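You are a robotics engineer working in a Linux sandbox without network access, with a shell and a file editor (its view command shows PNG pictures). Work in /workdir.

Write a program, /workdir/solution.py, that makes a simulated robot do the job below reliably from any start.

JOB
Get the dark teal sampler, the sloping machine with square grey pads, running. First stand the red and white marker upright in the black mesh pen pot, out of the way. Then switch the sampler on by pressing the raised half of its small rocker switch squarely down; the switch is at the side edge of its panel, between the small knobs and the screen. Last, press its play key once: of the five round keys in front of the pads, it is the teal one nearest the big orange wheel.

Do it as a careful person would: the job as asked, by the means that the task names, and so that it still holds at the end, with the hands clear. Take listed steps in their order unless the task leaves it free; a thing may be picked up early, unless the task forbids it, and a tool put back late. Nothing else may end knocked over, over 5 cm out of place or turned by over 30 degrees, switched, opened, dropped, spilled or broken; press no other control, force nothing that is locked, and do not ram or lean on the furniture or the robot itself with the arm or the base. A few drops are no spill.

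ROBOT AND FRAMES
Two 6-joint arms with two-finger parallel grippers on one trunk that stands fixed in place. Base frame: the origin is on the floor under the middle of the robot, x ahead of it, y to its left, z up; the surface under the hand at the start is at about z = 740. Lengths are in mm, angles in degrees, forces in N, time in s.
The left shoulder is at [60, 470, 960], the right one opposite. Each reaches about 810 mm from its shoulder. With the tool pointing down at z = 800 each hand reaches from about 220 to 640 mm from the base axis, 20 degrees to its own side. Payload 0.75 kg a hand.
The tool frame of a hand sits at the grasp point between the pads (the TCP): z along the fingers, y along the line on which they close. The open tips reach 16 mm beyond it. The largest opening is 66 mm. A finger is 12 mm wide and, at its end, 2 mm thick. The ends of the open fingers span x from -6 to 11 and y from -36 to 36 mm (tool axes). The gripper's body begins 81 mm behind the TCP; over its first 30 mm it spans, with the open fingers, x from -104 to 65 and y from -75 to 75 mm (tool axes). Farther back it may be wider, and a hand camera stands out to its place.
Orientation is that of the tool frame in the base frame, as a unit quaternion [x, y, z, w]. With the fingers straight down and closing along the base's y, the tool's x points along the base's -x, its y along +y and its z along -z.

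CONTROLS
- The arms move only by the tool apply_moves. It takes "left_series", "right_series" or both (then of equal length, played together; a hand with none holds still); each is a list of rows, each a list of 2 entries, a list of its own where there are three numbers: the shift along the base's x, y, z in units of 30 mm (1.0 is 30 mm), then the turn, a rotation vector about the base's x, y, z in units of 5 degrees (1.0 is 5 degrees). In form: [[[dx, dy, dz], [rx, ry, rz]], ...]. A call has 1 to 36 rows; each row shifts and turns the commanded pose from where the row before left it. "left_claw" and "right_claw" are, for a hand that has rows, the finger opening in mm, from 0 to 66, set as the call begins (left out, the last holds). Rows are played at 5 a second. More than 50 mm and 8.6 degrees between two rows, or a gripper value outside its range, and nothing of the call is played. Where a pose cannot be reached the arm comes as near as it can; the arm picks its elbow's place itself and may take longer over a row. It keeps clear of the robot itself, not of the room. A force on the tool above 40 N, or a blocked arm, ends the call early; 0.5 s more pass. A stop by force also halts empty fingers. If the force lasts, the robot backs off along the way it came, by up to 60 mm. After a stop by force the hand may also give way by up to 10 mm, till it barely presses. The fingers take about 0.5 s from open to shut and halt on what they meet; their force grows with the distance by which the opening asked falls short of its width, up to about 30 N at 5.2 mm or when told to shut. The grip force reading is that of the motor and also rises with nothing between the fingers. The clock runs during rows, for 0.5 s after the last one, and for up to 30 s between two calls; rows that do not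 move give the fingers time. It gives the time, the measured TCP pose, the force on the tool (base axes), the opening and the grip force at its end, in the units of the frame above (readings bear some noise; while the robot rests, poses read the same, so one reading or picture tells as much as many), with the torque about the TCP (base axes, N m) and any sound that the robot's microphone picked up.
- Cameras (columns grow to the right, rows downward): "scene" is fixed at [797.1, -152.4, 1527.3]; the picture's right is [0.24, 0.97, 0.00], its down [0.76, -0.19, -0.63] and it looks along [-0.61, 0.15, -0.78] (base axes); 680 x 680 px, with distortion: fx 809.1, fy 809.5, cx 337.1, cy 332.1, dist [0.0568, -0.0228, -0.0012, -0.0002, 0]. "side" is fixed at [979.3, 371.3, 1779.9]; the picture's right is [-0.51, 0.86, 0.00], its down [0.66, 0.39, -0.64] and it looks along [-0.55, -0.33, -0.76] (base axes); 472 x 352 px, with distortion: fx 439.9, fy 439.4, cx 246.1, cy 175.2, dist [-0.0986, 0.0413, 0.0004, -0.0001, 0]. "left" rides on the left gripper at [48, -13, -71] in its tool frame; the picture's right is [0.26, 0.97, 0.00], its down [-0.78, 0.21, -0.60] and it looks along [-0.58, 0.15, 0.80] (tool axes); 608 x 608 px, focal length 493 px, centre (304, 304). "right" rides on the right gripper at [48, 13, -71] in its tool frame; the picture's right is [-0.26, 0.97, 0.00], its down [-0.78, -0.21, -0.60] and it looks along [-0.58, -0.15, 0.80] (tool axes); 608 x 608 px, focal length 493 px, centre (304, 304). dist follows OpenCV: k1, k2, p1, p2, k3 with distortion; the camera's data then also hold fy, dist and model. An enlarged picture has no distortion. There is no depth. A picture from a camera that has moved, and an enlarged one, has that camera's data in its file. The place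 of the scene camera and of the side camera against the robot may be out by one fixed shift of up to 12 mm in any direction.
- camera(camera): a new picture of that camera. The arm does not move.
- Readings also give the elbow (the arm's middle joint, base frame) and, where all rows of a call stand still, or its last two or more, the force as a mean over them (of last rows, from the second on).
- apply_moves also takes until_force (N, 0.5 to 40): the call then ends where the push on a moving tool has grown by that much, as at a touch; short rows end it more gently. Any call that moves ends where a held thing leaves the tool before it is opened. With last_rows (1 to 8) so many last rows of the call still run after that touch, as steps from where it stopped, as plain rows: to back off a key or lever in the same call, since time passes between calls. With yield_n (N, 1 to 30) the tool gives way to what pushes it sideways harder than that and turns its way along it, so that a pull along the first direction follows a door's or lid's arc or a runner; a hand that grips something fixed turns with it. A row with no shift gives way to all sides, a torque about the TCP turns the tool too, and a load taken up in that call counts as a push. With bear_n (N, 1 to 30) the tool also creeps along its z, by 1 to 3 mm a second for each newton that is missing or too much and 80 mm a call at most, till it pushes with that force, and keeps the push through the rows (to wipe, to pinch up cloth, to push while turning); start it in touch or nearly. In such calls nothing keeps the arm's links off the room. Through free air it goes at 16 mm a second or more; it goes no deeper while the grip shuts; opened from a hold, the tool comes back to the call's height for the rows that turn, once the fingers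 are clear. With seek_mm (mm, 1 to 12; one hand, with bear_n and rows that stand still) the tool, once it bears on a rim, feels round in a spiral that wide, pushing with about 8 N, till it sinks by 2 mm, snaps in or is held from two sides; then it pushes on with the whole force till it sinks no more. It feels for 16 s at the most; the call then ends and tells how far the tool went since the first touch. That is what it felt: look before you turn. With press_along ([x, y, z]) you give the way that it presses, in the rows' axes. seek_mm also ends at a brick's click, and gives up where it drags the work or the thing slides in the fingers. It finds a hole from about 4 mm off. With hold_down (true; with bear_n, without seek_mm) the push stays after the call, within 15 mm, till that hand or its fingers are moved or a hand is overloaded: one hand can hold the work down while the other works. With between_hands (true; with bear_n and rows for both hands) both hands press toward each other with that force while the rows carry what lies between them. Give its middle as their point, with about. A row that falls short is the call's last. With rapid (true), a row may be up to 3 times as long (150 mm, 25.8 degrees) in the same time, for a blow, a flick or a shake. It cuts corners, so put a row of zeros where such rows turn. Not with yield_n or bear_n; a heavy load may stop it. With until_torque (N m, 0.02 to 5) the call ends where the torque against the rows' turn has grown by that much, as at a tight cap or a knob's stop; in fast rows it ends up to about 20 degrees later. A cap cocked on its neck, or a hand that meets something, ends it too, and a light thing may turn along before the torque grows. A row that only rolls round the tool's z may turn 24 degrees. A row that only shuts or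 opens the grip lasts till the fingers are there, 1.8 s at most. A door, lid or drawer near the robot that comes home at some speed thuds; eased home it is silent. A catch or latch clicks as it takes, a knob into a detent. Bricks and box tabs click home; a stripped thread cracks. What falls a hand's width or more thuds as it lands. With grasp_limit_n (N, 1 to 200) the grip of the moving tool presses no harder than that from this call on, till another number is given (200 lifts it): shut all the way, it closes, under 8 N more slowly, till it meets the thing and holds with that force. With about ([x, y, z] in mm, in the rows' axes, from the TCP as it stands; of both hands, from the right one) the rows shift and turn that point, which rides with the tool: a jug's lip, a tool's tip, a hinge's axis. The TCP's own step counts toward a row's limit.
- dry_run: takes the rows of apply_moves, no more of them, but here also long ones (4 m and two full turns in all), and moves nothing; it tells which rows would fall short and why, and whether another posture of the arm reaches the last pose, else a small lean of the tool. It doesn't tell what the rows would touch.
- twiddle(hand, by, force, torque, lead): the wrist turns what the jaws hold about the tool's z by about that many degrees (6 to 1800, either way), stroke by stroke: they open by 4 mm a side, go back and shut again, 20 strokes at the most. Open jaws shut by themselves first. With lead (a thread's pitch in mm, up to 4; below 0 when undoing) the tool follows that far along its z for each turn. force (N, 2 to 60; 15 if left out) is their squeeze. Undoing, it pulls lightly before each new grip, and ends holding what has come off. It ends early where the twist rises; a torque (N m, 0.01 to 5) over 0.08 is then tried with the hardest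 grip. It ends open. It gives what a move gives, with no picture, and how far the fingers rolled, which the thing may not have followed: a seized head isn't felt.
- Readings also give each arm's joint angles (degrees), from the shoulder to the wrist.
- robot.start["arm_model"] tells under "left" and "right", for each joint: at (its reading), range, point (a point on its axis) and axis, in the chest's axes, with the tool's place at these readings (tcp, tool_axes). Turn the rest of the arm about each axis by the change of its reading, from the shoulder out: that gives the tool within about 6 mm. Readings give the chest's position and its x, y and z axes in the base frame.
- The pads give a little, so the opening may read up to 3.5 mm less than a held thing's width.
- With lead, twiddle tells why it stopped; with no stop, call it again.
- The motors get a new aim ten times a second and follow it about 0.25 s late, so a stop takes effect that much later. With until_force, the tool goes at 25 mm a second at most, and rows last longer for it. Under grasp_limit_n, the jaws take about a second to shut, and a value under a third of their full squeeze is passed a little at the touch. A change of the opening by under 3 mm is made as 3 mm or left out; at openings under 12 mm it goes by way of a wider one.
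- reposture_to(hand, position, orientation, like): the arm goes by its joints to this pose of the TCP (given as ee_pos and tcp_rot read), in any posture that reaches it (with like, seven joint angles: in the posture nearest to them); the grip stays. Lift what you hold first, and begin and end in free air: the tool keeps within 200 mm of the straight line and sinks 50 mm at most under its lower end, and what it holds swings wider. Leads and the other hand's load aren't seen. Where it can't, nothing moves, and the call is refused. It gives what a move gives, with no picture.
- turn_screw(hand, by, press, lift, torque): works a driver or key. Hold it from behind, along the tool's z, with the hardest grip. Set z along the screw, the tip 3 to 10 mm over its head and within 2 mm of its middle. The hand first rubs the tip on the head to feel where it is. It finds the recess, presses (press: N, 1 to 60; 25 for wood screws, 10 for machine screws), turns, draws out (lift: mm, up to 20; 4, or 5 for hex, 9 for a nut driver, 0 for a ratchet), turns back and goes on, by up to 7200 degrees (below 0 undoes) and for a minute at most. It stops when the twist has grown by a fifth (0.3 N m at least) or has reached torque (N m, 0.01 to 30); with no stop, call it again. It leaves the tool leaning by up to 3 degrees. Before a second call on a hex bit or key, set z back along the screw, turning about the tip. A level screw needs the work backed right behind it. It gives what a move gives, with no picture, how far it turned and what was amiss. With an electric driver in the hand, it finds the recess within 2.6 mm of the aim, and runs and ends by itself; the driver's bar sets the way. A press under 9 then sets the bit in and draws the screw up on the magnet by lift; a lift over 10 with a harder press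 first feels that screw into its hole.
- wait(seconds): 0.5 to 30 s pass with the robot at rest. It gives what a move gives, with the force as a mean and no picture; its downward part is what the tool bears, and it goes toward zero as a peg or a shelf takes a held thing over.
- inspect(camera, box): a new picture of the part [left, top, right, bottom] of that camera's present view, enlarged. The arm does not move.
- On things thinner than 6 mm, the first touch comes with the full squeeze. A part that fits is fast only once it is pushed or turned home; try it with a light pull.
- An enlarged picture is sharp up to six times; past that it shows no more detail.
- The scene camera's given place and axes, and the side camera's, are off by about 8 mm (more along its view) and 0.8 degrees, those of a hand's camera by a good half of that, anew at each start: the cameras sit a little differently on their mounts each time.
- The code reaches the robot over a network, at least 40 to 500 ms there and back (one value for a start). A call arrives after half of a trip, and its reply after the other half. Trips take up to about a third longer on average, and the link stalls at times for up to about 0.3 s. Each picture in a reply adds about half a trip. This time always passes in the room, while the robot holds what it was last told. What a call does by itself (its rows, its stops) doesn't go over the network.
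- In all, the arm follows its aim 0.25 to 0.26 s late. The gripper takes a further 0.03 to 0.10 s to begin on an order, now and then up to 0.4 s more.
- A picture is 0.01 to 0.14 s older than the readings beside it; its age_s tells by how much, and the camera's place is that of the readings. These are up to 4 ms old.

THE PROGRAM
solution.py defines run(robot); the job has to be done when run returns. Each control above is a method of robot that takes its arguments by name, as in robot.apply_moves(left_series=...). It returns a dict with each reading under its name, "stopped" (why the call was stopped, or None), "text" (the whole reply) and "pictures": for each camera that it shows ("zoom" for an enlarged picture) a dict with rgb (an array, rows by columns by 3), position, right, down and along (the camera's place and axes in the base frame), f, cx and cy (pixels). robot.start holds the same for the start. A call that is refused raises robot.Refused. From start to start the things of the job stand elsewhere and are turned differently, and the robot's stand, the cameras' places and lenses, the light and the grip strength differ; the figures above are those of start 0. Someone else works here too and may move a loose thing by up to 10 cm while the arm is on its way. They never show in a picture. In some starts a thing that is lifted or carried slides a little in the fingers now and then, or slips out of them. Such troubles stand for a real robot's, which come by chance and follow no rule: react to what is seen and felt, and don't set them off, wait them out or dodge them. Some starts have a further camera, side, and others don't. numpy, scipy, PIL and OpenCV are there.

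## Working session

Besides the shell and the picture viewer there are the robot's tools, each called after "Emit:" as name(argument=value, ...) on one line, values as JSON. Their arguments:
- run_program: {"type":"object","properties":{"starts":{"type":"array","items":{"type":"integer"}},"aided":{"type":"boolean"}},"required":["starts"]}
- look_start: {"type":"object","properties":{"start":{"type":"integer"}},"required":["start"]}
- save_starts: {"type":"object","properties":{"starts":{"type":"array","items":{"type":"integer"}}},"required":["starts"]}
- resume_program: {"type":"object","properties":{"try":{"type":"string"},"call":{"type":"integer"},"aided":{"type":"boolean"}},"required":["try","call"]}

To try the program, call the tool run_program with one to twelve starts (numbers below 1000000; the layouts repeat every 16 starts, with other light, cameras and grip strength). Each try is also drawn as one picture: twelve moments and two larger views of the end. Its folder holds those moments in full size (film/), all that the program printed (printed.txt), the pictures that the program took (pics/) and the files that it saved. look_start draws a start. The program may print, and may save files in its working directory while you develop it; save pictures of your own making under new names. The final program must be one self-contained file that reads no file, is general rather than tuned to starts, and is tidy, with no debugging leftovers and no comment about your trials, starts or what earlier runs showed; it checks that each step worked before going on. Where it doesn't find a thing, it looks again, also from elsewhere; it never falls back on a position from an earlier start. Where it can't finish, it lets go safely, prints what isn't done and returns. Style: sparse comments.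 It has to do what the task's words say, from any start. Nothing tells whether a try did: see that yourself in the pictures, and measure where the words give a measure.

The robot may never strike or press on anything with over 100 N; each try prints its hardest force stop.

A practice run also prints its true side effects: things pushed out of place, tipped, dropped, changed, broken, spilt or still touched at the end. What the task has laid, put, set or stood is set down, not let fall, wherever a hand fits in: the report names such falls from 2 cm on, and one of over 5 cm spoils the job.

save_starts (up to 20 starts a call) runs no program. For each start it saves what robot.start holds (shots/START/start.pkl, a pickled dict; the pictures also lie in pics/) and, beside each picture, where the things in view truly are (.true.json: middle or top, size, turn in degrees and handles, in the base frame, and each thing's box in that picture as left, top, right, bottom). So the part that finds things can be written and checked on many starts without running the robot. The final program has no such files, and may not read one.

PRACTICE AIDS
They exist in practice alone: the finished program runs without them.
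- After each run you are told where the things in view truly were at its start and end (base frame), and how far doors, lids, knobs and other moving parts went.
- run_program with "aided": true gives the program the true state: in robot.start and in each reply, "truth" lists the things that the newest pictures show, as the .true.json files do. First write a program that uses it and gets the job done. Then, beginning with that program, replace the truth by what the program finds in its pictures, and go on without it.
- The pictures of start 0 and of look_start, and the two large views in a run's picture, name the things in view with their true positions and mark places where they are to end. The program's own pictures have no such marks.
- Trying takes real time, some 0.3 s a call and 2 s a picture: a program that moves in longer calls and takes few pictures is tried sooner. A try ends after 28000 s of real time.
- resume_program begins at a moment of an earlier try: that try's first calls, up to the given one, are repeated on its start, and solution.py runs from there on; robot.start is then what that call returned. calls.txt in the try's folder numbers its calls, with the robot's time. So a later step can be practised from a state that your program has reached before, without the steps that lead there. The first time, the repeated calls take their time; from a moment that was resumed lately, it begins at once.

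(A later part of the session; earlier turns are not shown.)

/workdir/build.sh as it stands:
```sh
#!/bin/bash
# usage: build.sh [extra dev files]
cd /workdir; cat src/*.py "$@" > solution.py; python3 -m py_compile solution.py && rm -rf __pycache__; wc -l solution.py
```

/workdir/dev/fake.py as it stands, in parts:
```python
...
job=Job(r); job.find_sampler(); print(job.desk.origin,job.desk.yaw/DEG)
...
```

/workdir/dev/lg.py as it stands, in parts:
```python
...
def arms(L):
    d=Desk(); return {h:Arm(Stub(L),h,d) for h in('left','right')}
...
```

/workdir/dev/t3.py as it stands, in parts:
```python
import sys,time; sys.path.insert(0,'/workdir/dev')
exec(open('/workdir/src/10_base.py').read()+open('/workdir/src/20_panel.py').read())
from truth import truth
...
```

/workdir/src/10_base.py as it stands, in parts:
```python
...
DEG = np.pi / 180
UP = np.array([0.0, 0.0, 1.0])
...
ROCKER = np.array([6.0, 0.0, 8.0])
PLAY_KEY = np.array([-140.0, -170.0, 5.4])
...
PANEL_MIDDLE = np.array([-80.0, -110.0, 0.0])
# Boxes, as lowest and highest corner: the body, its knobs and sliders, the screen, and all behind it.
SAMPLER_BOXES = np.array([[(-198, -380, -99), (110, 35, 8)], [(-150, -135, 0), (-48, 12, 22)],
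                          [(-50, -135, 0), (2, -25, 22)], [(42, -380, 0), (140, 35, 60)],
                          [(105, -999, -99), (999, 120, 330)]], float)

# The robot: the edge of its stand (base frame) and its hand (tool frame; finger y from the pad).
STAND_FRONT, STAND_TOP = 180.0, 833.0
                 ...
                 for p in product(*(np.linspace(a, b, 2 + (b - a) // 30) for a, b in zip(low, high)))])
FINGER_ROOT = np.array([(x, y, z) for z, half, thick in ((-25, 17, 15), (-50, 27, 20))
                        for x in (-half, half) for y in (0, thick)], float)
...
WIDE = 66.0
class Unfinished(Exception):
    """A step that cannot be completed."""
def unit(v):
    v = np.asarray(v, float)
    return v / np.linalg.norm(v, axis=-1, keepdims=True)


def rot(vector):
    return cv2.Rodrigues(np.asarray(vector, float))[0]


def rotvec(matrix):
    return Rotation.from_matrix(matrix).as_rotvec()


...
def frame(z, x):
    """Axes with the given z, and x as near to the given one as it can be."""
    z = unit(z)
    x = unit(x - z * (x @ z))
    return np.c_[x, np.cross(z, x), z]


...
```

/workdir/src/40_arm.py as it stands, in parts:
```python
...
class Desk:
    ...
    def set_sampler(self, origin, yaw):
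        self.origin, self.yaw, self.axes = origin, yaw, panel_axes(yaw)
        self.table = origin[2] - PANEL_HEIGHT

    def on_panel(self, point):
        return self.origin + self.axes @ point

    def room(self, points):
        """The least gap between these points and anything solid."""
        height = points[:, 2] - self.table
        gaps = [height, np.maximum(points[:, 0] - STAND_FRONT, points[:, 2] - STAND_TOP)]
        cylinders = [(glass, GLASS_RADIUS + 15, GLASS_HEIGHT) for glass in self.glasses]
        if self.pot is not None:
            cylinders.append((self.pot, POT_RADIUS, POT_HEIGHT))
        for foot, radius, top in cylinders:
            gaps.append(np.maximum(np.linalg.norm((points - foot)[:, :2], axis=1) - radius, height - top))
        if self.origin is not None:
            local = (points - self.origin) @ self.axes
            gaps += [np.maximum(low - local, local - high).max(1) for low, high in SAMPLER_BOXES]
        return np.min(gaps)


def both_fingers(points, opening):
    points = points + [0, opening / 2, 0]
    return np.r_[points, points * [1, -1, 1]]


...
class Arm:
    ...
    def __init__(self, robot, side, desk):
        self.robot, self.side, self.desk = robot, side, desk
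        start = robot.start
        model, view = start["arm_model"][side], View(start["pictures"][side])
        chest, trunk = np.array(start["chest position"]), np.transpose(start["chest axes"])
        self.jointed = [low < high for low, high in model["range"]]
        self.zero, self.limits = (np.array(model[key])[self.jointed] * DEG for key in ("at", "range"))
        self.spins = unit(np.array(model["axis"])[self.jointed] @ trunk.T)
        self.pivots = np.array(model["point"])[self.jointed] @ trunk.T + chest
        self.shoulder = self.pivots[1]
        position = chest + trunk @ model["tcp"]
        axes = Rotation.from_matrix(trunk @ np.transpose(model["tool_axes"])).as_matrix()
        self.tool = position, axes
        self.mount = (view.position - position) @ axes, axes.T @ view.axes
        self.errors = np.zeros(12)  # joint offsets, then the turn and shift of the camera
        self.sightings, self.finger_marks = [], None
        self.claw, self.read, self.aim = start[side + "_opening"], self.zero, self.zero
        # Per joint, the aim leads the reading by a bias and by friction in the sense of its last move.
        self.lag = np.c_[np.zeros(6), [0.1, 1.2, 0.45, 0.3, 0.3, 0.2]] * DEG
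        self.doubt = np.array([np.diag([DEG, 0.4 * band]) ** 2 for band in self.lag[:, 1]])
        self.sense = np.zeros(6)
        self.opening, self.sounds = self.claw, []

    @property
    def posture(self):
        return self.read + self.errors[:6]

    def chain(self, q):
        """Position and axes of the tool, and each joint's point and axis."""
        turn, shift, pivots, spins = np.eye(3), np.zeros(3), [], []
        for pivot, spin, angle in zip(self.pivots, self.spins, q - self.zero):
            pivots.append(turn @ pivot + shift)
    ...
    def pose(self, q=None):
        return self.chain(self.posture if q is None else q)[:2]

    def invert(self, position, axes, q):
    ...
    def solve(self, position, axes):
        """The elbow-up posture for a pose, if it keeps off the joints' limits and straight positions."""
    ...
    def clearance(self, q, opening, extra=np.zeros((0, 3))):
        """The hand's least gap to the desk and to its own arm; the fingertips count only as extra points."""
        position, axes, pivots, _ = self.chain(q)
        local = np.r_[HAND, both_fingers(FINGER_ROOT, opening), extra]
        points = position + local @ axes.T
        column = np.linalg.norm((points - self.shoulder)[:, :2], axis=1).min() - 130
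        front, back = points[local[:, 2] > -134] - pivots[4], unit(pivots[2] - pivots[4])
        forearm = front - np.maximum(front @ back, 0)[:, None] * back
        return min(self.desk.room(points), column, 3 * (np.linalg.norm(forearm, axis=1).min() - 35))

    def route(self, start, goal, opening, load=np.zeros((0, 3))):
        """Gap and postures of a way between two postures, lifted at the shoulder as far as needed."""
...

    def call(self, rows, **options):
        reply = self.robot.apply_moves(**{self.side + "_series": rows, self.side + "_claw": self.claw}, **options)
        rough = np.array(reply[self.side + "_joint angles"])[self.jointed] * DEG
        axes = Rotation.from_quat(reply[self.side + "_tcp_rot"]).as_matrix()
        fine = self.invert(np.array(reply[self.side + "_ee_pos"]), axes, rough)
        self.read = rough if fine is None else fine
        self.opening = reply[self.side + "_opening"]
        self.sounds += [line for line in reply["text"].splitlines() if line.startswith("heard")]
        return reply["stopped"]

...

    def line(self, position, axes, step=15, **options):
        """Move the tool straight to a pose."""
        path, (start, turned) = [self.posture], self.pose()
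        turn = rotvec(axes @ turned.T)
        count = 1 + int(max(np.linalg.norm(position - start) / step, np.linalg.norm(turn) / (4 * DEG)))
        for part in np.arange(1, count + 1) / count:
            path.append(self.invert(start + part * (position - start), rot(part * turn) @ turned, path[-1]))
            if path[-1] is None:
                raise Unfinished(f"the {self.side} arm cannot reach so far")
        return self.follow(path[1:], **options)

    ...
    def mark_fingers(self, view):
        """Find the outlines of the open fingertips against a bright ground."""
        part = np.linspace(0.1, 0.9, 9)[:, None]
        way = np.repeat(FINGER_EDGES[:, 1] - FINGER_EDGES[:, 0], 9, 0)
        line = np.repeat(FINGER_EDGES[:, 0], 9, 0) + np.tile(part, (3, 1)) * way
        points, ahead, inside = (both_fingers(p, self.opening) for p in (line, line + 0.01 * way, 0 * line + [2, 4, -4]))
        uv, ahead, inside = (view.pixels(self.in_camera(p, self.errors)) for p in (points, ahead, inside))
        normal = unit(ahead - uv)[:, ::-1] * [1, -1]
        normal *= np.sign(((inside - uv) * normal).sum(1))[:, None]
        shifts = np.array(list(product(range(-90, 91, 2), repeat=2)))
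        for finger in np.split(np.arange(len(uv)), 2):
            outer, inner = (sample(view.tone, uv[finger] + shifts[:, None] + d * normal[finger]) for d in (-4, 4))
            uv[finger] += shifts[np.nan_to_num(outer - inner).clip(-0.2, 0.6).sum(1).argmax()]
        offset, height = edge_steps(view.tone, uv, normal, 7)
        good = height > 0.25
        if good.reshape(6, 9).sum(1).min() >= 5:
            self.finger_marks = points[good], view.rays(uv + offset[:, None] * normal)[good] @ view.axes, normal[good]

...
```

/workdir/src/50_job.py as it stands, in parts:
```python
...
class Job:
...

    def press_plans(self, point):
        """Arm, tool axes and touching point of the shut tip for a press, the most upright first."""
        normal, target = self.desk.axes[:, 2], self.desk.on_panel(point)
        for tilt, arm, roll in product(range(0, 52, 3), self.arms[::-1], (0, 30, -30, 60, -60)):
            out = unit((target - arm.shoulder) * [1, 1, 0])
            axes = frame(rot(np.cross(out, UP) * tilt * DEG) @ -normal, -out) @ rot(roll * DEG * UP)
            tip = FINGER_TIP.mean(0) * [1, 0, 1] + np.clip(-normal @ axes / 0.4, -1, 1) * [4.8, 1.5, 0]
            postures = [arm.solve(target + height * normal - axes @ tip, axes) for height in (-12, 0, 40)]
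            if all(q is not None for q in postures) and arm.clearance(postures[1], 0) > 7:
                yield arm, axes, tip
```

View /workdir/view/a.png

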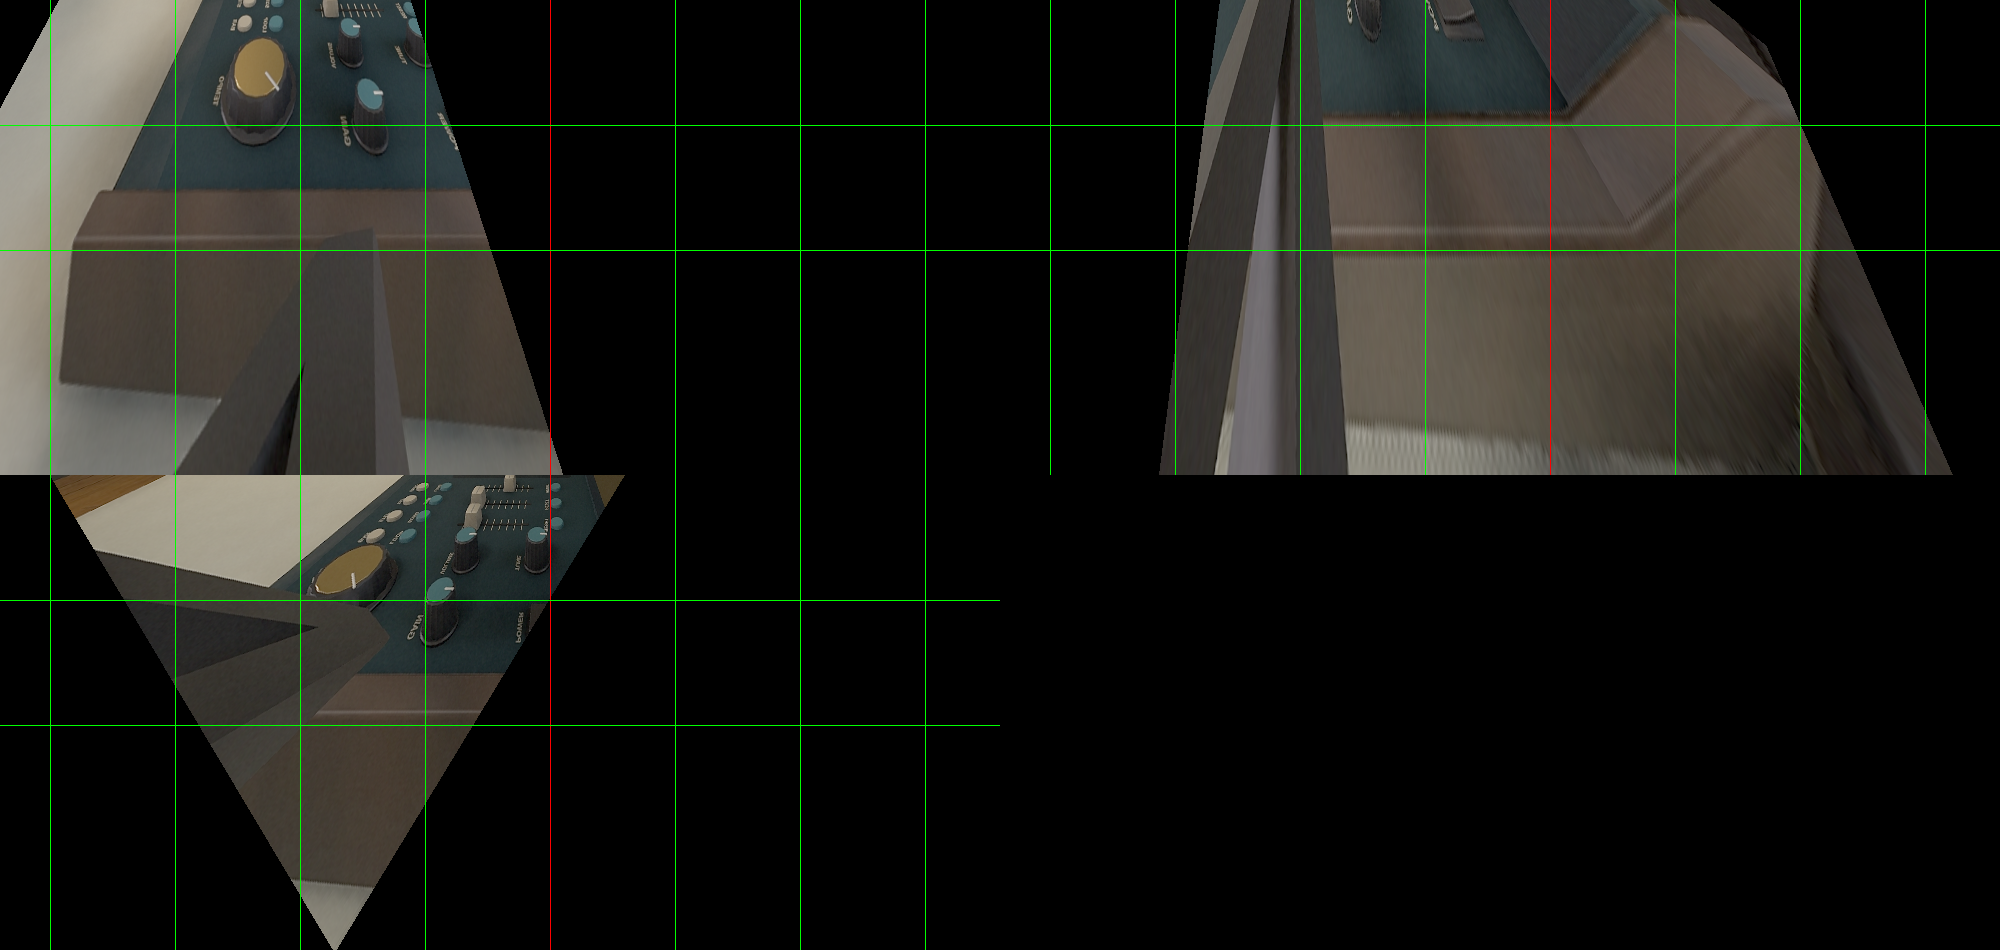

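```bash
cd /workdir; python3 - <<'E'
s=open('src/10_base.py').read()
a=s.index('# Boxes, as lowest'); b=s.index('# The robot: the edge')
s=s[:a]+'''# Solids as lowest corner, highest corner and rise along x: the body, its knobs and sliders,
# the screen, the hull of the side cheek, and all that stands behind.
SAMPLER_SOLIDS = [((-198, -380, -99), (110, 35, 6), 0), ((-150, -135, 0), (-48, 12, 22), 0),
                  ((-50, -135, 0), (2, -25, 22), 0), ((30, -380, -99), (110, 35, -22), 0.95),
                  ((-195, 19, -99), (110, 35, 39), 0.18), ((105, -999, -99), (999, 120, 330), 0)]

'''+s[b:]
a=s.index('FINGER_ROOT ='); b=s.index('FINGER_EDGES')
s=s[:a]+'''FINGER_SECTIONS = np.array([[(x, y, z) for x in (back, front) for y in (0, thick)] for z, back, front, thick in
                            ((15.4, -1.5, 8.1, 2.2), (-4, -9, 13.7, 10.8), (-50, -27, 27, 22))])
FINGER_TIP = FINGER_SECTIONS[0]
FINGER_SHANK = np.linspace(FINGER_SECTIONS[1], FINGER_SECTIONS[2], 8).reshape(-1, 3)
'''+s[b:]
open('src/10_base.py','w').write(s)

s=open('src/40_arm.py').read()
s=s.replace('''            gaps += [np.maximum(low - local, local - high).max(1) for low, high in SAMPLER_BOXES]
''','''            for low, high, rise in SAMPLER_SOLIDS:
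                sheared = local - rise * local[:, :1] * UP
                gaps.append(np.maximum(low - local, sheared - high).max(1))
''')
s=s.replace("both_fingers(FINGER_ROOT, opening)","both_fingers(FINGER_SHANK, opening)")
a=s.index("        self.claw, self.read, self.aim ="); b=s.index("    @property")
s=s[:a]+'''        self.read, self.aim, self.anchored = self.zero, self.zero, False
        self.claw = self.opening = start[side + "_opening"]
        self.clicks = 0
        # Per joint, the aim leads the reading by a sag and by friction in the sense of its last move.
        self.lag = np.array([(0, 0.17), (-1.7, 1.3), (-0.3, 0.4), (0, 0.15), (0, 0.17), (0, 0.18)]) * DEG
        self.doubt = np.array([np.diag([0.5, 0.25]) ** 2 * band ** 2 for band in self.lag[:, 1]])
        self.sense = np.zeros(6)

'''+s[b:]
a=s.index("    def call(self"); b=s.index("    def line(self")
s=s[:a]+'''    def take(self, reply):
        """Keep the readings of a reply, and tell why the call was stopped, if it was."""
        rough = np.array(reply[self.side + "_joint angles"])[self.jointed] * DEG
        axes = Rotation.from_quat(reply[self.side + "_tcp_rot"]).as_matrix()
        fine = self.invert(np.array(reply[self.side + "_ee_pos"]), axes, rough)
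        self.read = rough if fine is None else fine
        self.opening = reply[self.side + "_opening"]
        self.clicks += sum(line.count("click") for line in reply["text"].splitlines() if line.startswith("heard"))
        return reply["stopped"]

    def play(self, rows, **options):
        return self.take(self.robot.apply_moves(**{self.side + "_series": rows, self.side + "_claw": self.claw}, **options))

    def grip(self, opening):
        self.claw = float(opening)
        self.play([[[0, 0, 0], [0, 0, 0]]] * 4)

    def anchor(self):
        """Rows only shift the commanded pose, so in free air set it to a known one."""
        position, axes = self.pose(self.read + self.lags(self.read, 0))
        like = np.zeros(len(self.jointed))
        like[self.jointed] = self.read / DEG
        aim = self.read + self.lags(self.read, 0)
        try:
            stopped = self.take(self.robot.reposture_to(hand=self.side, position=position.tolist(), like=like.tolist(),
                                                        orientation=Rotation.from_matrix(axes).as_quat().tolist()))
        except self.robot.Refused:
            return
        self.aim, self.sense, self.anchored = aim, np.zeros(6), not stopped

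    def lag_weights(self, q, sense):
        """The shoulder's sag and friction grow with the reach."""
        load = np.ones(6)
        load[1] = np.linalg.norm((self.chain(q)[2][4] - self.shoulder)[:2]) / 600
        return np.c_[load, load * sense]

    def lags(self, q, sense):
        return (self.lag * self.lag_weights(q, sense)).sum(1)

    def learn_lag(self, moved):
        for j, weights in enumerate(self.lag_weights(self.read, self.sense)):
            size = self.lag[j, 1]
            self.doubt[j] += np.diag([0.3, 0.1]) ** 2 * size ** 2 * min(0.15 + moved / 150, 1.5)
            if abs(self.sense[j]) == 1:
                spread = self.doubt[j] @ weights
                gain = spread / (weights @ spread + (0.05 * size + 0.12 * DEG) ** 2)
                self.lag[j] += gain * (self.aim[j] - self.read[j] - weights @ self.lag[j])
                self.lag[j, 1] = max(self.lag[j, 1], 0.08 * DEG)
                self.doubt[j] -= np.outer(gain, spread)

    def follow(self, path, free=True, **options):
        """Play a list of postures and tell why it was stopped, if it was. Free moves refine the lag."""
        aims, before, last = [self.aim], self.read, self.posture
        for q in path:
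            self.sense, last = np.clip(self.sense + (q - last) / (0.15 * DEG), -1, 1), q
            aim = q - self.errors[:6] + self.lags(q, self.sense)
            (p, a), (p_next, a_next) = self.pose(aims[-1]), self.pose(aim)
            parts = max(np.linalg.norm(p_next - p) / 42, np.linalg.norm(rotvec(a_next @ a.T)) / (7.5 * DEG))
            aims += list(np.linspace(aims[-1], aim, 2 + int(parts))[1:])
        aims.append(aims[-1])
        poses = [self.pose(aim) for aim in aims]
        rows = [[((p_next - p) / 30).tolist(), (rotvec(a_next @ a.T) / (5 * DEG)).tolist()]
                for (p, a), (p_next, a_next) in zip(poses, poses[1:])]
        for first in range(0, len(rows), 36):
            stopped = self.play(rows[first:first + 36], **options)
            if stopped:
                # A stop leaves the aim on the path, about as far along as the tool has got.
                played = aims[first:first + 37]
                passed = np.concatenate([np.linspace(a, b, 12) for a, b in zip(played, played[1:])])
                self.aim = passed[np.linalg.norm((passed - self.read) * self.LEVERS, axis=1).argmin()]
                self.anchored = False
                return stopped
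        self.aim = aims[-1]
        if free and self.anchored:
            self.learn_lag(np.abs(self.read - before) @ self.LEVERS)
        return None

    def travel(self, goal, load=np.zeros((0, 3))):
        for _ in range(4):
            if not self.anchored:
                self.anchor()
            gap, path = self.route(self.posture, goal, self.claw, load)
            if gap < 0:
                raise Unfinished(f"the {self.side} arm has no free way")
            stopped = self.follow(path)
            if not stopped or (len(load) and self.opening < 12):
                return
        raise Unfinished(f"the {self.side} arm is held up: {stopped}")

'''+s[b:]
open('src/40_arm.py','w').write(s)

s=open('src/50_job.py').read()
a=s.index("    def press_plans")
s=s[:a]+'''    def press_plan(self, point, arms):
        """Arm, tool axes, opening and touching point for the most upright press that clears the panel.

        The fingers are shut, or open so that one presses and the other stands beyond the side cheek.
        """
        normal, target = self.desk.axes[:, 2], self.desk.on_panel(point)
        best, least = None, np.inf
        for tilt, arm, swing, roll, finger in product(range(0, 46, 3), arms, (0, 15, -15, 30, -30, 40, -40),
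                                                      (0, 25, -25, 50, -50), (0, 1, -1)):
            cost = tilt + 10 * abs(finger) + 0.03 * (abs(swing) + abs(roll)) + 3 * (arm.finger_marks is None)
            if cost >= least:
                continue
            out = rot(swing * DEG * UP) @ unit((target - arm.shoulder) * [1, 1, 0])
            axes = frame(rot(np.cross(out, UP) * tilt * DEG) @ -normal, -out) @ rot(roll * DEG * UP)
            tip = FINGER_TIP.mean(0) * [1, finger, 1] + [0, finger * WIDE / 2, 0]
            tip += np.clip(-normal @ axes / 0.4, -1, 1) * [4.8, 1.1 if finger else 2.2, 0]
            opening, pressed = WIDE * abs(finger), target - 3 * normal - axes @ tip
            q = arm.solve(pressed, axes)
            if q is None or arm.solve(pressed + 50 * normal, axes) is None:
                continue
            idle = (FINGER_TIP + [0, WIDE / 2, 0]) * [1, -finger, 1] if finger else np.zeros((0, 3))
            gap = arm.clearance(q, opening, idle)
            cost += 1.5 * max(10 - gap, 0)
            if gap > 3 and cost < least:
                best, least = (arm, axes, opening, tip), cost
        if best is None:
            raise Unfinished("no hand can get at it")
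        return best
'''
open('src/50_job.py','w').write(s)
E
./build.sh dev/e1.py dev/spy.py; cat > /tmp/f.py <<'E'
exec(open('/workdir/dev/fake.py').read().split('import time')[0]); import time
d=job.desk
for sw,yaw in(((568,17),25),((618,17),25),((568,-33),25),((618,-33),25),((618,67),25),((484,-389),-20),((568,67),25)):
  d.set_sampler(np.array([*sw,818.]),yaw*DEG)
  for p,arms in((ROCKER,job.arms[:1]),(ROCKER,job.arms[1:]),(PLAY_KEY,job.arms)):
    t=time.time()
    try: arm,axes,op,tip=job.press_plan(p,arms)
    except Unfinished: print(sw,'none'); continue
    q=arm.solve(d.on_panel(p-3*UP)-axes@tip,axes); z=axes[:,2]@d.axes
    print(sw,arm.side,(q/DEG).round(),'tilt %.0f az %.0f'%(np.arccos(-z[2])/DEG,np.arctan2(z[1],z[0])/DEG),op,tip,'%.1f %.1fs'%(arm.clearance(q,op),time.time()-t))
E
python3 /tmp/f.py 1
```

```text
877 solution.py
[610.9  14.4 818. ] 26.019000808576244
(568, 17) left [ 46.  60.  40. -25.  63.  77.] tilt 24 az -26 66.0 [  7.8 -33.6  15.4] 10.4 0.6s
(568, 17) right [44. 62. 36. -3. 46. 26.] tilt 30 az 18 0.0 [ 8.1 -1.1 15.4] 7.1 0.4s
(568, 17) right [31. 41. 75. -1. 59.  1.] tilt 0 az -172 0.0 [ 3.3 -0.  15.4] 15.8 0.0s
(618, 17) left [ 41.  62.  39. -18.  49.  74.] tilt 30 az -47 66.0 [  7.3 -33.1  15.4] 5.0 0.6s
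(618, 17) none
(618, 17) right [29. 50. 57. -0. 67.  0.] tilt 0 az -172 0.0 [ 3.3 -0.  15.4] 15.8 0.0s
(568, -33) left [ 47.  61.  41. -19.  49.  74.] tilt 30 az -53 66.0 [  7.3 -33.1  15.4] 3.2 0.8s
(568, -33) right [39. 61. 36.  5. 58.  6.] tilt 21 az 30 0.0 [ 7.2 -0.8 15.4] 8.1 0.4s
(568, -33) right [26. 36. 83. -0. 55.  0.] tilt 0 az -172 0.0 [ 3.3 -0.  15.4] 15.8 0.0s
(618, -33) none
(618, -33) right [38. 61. 40. -2. 41.  1.] tilt 33 az 13 0.0 [ 8.1  0.  15.4] 4.9 0.6s
(618, -33) right [24. 45. 67.  0. 63. -0.] tilt 0 az -172 0.0 [ 3.3 -0.  15.4] 15.8 0.0s
(618, 67) left [ 39.  60.  40. -21.  59.  65.] tilt 24 az -30 66.0 [  7.8 -33.6  15.4] 8.3 0.6s
(618, 67) none
(618, 67) right [33. 57. 42. -1. 75.  0.] tilt 0 az -172 0.0 [ 3.3 -0.  15.4] 15.8 0.0s
(484, -389) none
(484, -389) right [ 17.  23. 104.  -5.  46.   9.] tilt 3 az 30 66.0 [  3.9 -34.1  15.4] 8.6 0.9s
(484, -389) right [ -6.  -3. 147.  -3.  31.   3.] tilt 0 az -32 0.0 [ 3.3  0.  15.4] 15.8 0.0s
(568, 67) left [ 41.  55.  47. -17.  66.  73.] tilt 15 az -23 66.0 [  6.1 -33.8  15.4] 10.1 0.6s
(568, 67) right [47. 65. 37. -4. 31. 52.] tilt 42 az 21 0.0 [ 8.1 -2.2 15.4] 3.3 0.4s
(568, 67) right [36. 46. 64. -1. 64.  1.] tilt 0 az -172 0.0 [ 3.3  0.  15.4] 15.8 0.0s
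```

```bash
cd /workdir && ls -la . src dev runs && cat build.sh && cat src/10_base.py
```

```text
.:
total 84
drwxr-xr-x  9 agent agent  4096 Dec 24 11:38 .
drwxr-xr-x 22 root  root   4096 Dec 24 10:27 ..
-rwxr-xr-x  1 agent agent   169 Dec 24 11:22 build.sh
drwxr-xr-x  2 agent agent  4096 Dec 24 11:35 dev
drwxr-xr-x  2 agent agent  4096 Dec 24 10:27 pics
drwxr-xr-x 11 agent agent  4096 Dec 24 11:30 runs
drwxr-xr-x 38 agent agent  4096 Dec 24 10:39 shots
-rw-r--r--  1 agent agent 44540 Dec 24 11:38 solution.py
drwxr-xr-x  2 agent agent  4096 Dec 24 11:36 src
drwxr-xr-x  3 agent agent  4096 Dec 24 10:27 start0
drwxr-xr-x  2 agent agent  4096 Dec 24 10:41 view

dev:
total 104
drwxr-xr-x 2 agent agent 4096 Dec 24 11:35 .
drwxr-xr-x 9 agent agent 4096 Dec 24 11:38 ..
-rw-r--r-- 1 agent agent 1646 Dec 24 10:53 ba.py
-rw-r--r-- 1 agent agent 1543 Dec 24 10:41 cam.py
-rw-r--r-- 1 agent agent 1452 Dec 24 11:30 e1.py
-rw-r--r-- 1 agent agent 1279 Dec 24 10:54 err.py
-rw-r--r-- 1 agent agent 1215 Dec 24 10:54 err2.py
-rw-r--r-- 1 agent agent 1046 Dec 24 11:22 fake.py
-rw-r--r-- 1 agent agent 2697 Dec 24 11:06 fing.py
-rw-r--r-- 1 agent agent 1448 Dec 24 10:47 kin.py
-rw-r--r-- 1 agent agent   36 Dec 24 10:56 lag.py
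-rw-r--r-- 1 agent agent  662 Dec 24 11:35 lg.py
-rw-r--r-- 1 agent agent 1078 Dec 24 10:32 montage.py
-rw-r--r-- 1 agent agent 6523 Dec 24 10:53 panel.py
-rw-r--r-- 1 agent agent  362 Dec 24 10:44 show.py
-rw-r--r-- 1 agent agent 3310 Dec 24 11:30 spy.py
-rw-r--r-- 1 agent agent  525 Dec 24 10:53 t1.py
-rw-r--r-- 1 agent agent 1139 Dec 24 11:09 t2.py
-rw-r--r-- 1 agent agent  993 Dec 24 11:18 t3.py
-rw-r--r-- 1 agent agent  958 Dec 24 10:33 truth.py
-rw-r--r-- 1 agent agent 1505 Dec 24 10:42 x1.py
-rw-r--r-- 1 agent agent 1927 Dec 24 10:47 x2.py
-rw-r--r-- 1 agent agent 1439 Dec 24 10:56 x3.py
-rw-r--r-- 1 agent agent 1535 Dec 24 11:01 x4.py
-rw-r--r-- 1 agent agent 2059 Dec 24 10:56 xlib.py

runs:
total 44
drwxr-xr-x 11 agent agent 4096 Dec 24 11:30 .
drwxr-xr-x  9 agent agent 4096 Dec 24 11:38 ..
drwxr-xr-x  3 agent agent 4096 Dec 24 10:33 002_start4
drwxr-xr-x  4 agent agent 4096 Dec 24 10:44 004_start0
drwxr-xr-x  4 agent agent 4096 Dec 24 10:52 005_start0
drwxr-xr-x  4 agent agent 4096 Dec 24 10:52 005_start16
drwxr-xr-x  4 agent agent 4096 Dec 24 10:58 006_start0
drwxr-xr-x  4 agent agent 4096 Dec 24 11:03 007_start1
drwxr-xr-x  4 agent agent 4096 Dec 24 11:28 008_start0
drwxr-xr-x  4 agent agent 4096 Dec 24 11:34 009_start0
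drwxr-xr-x  4 agent agent 4096 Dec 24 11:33 009_start7

src:
total 56
drwxr-xr-x 2 agent agent  4096 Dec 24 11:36 .
drwxr-xr-x 9 agent agent  4096 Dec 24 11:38 ..
-rw-r--r-- 1 agent agent  5917 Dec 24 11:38 10_base.py
-rw-r--r-- 1 agent agent  7145 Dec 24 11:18 20_panel.py
-rw-r--r-- 1 agent agent  3808 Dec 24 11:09 30_things.py
-rw-r--r-- 1 agent agent 17461 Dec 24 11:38 40_arm.py
-rw-r--r-- 1 agent agent  5447 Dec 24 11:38 50_job.py
#!/bin/bash
# usage: build.sh [extra dev files]
cd /workdir; cat src/*.py "$@" > solution.py; python3 -m py_compile solution.py && rm -rf __pycache__; wc -l solution.py
"""Stand the marker in the pen pot, switch the sampler on and press its play key.

Lengths are in mm and angles in radians. Each arm calibrates its joints and its camera on
the sampler's panel and on its own fingertips, and then works from what that camera sees.
"""
from itertools import chain, product

import cv2
import numpy as np
from scipy.optimize import least_squares
from scipy.spatial import cKDTree
from scipy.spatial.transform import Rotation

DEG = np.pi / 180
UP = np.array([0.0, 0.0, 1.0])
TABLE_GUESS = 740.0

MARKER_LENGTH, MARKER_RADIUS = 135.0, 9.0
POT_RADIUS, POT_HEIGHT, POT_FLOOR = 40.0, 98.0, 4.0
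GLASS_RADIUS, GLASS_HEIGHT = 45.0, 120.0

# Panel frame: origin on the panel under the switch, x to the screen, z out of the panel.
PANEL_SLOPE, PANEL_HEIGHT = 5.75 * DEG, 78.0
ROCKER = np.array([6.0, 0.0, 8.0])
PLAY_KEY = np.array([-140.0, -170.0, 5.4])
# Keys, pads, knobs and wheel: x, y, half width, corner radius, foot z, top z
CONTROLS = np.array(
    [(x, y, r, r, 0.4, 3.3) for x, r in ((-141, 5.8), (-115, 5.6)) for y in (-59, -81, -103, -125)]
    + [(5, y, 5.6, 5.6, 0.5, 3.4) for y in (-72, -98, -124)]
    + [(-140, -170 - 40 * i, 8.75, 8.75, 0.3, 5.35) for i in range(5)]
    + [(x, -170 - 40 * i, 16.45, 8.7, 0.3, 6.0) for x in (0, -45, -90) for i in range(5)]
    + [(x, y, 6.65, 6.65, 20.8, 20.8) for x, y in ((-60, 0), (-60, -37), (-10, -37))]
    + [(-123, -17, 15.55, 15.55, 16.9, 16.9)], float)
CONTROL_CENTRES = np.c_[CONTROLS[:, :2], CONTROLS[:, 4:6].mean(1)]
PANEL_MIDDLE = np.array([-80.0, -110.0, 0.0])
# Solids as lowest corner, highest corner and rise along x: the body, its knobs and sliders,
# the screen, the hull of the side cheek, and all that stands behind.
SAMPLER_SOLIDS = [((-198, -380, -99), (110, 35, 6), 0), ((-150, -135, 0), (-48, 12, 22), 0),
                  ((-50, -135, 0), (2, -25, 22), 0), ((30, -380, -99), (110, 35, -22), 0.95),
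                  ((-195, 19, -99), (110, 35, 39), 0.18), ((105, -999, -99), (999, 120, 330), 0)]

# The robot: the edge of its stand (base frame) and its hand (tool frame; finger y from the pad).
STAND_FRONT, STAND_TOP = 180.0, 833.0
HAND_BOXES = [[(-20, -75, -100), (20, 75, -76)], [(-38, -22, -135), (20, 22, -100)],
              [(-112, -25, -140), (-62, 25, -92)], [(40, -28, -92), (68, 28, -65)],
              [(-32, -32, -235), (32, 32, -135)]]
HAND = np.array([p for low, high in HAND_BOXES
                 for p in product(*(np.linspace(a, b, 2 + (b - a) // 30) for a, b in zip(low, high)))])
FINGER_SECTIONS = np.array([[(x, y, z) for x in (back, front) for y in (0, thick)] for z, back, front, thick in
                            ((15.4, -1.5, 8.1, 2.2), (-4, -9, 13.7, 10.8), (-50, -27, 27, 22))])
FINGER_TIP = FINGER_SECTIONS[0]
FINGER_SHANK = np.linspace(FINGER_SECTIONS[1], FINGER_SECTIONS[2], 8).reshape(-1, 3)
FINGER_EDGES = np.array([[(8.15, 2.65, 15.35), (12.15, 10.77, -4)], [(8.15, 0, 15.35), (-1.45, -0.1, 15.3)],
                         [(-1.45, -0.1, 15.3), (-12.35, 2.96, -14)]])
WIDE = 66.0


class Unfinished(Exception):
    """A step that cannot be completed."""


def unit(v):
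    v = np.asarray(v, float)
    return v / np.linalg.norm(v, axis=-1, keepdims=True)


def rot(vector):
    return cv2.Rodrigues(np.asarray(vector, float))[0]


def rotvec(matrix):
    return Rotation.from_matrix(matrix).as_rotvec()


def heading(angle):
    return np.stack([np.cos(angle), np.sin(angle), np.zeros_like(angle, dtype=float)], -1)


def frame(z, x):
    """Axes with the given z, and x as near to the given one as it can be."""
    z = unit(z)
    x = unit(x - z * (x @ z))
    return np.c_[x, np.cross(z, x), z]


def panel_axes(yaw):
    return rot(yaw * UP) @ rot([0, -PANEL_SLOPE, 0])


def sample(image, uv):
    """Bilinear values of an image at pixel places of any shape; NaN outside it."""
    flat = np.nan_to_num(uv.reshape(-1, 2), nan=-9).clip(-9, 9999).astype(np.float32)
    rows = np.resize(flat, (len(flat) // 1024 + 1, 1024, 2))
    values = cv2.remap(image, rows, None, cv2.INTER_LINEAR, borderValue=(np.nan,) * 4)
    return values.reshape(-1, *image.shape[2:])[:len(flat)].reshape(uv.shape[:-1] + image.shape[2:])


class View:
    """A picture with its camera's place and lens."""

    def __init__(self, picture):
        self.rgb = np.asarray(picture["rgb"])[..., :3].astype(np.float32)
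        self.position = np.array(picture["position"], float)
        self.axes = Rotation.from_matrix(np.c_[picture["right"], picture["down"], picture["along"]]).as_matrix()
        self.f = picture["f"]
        self.lens = np.array([[self.f, 0, picture["cx"]], [0, picture.get("fy", self.f), picture["cy"]], [0, 0, 1]])
        self.dist = np.array(picture.get("dist", np.zeros(5)), float)
        self.colour = cv2.GaussianBlur(self.rgb, (0, 0), 1.0)
        self.tone = np.log(self.colour @ np.float32([0.25, 0.5, 0.25]) + 8)

    def pixels(self, local):
        with np.errstate(all="ignore"):
            n = local[..., :2] / local[..., 2:]
            r2 = (n ** 2).sum(-1, keepdims=True)
            n = np.where((local[..., 2:] > 1) & (r2 < 1.5), n * (1 + self.dist[0] * r2 + self.dist[1] * r2 ** 2), np.nan)
        return n * np.diag(self.lens)[:2] + self.lens[:2, 2]

    def project(self, points):
        return self.pixels((points - self.position) @ self.axes)

    def at(self, image, points):
        return sample(image, self.project(points))

    def rays(self, uv):
        n = cv2.undistortPoints(np.array(uv, float).reshape(-1, 1, 2), self.lens, self.dist)[:, 0]
        return unit(np.c_[n, np.ones(len(n))] @ self.axes.T)

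    def red(self):
        r, g, b = self.colour.transpose(2, 0, 1) + 4
        return ((r > 1.6 * g) & (r > 1.6 * b) & (g < 1.45 * b) & (r > 30)).astype(np.float32)

    def yellow(self):
        r, g, b = self.colour.transpose(2, 0, 1) + 4
        return ((g > 1.7 * b) & (r < 1.4 * g) & (r > 0.9 * g) & (g > 50)).astype(np.float32)
```

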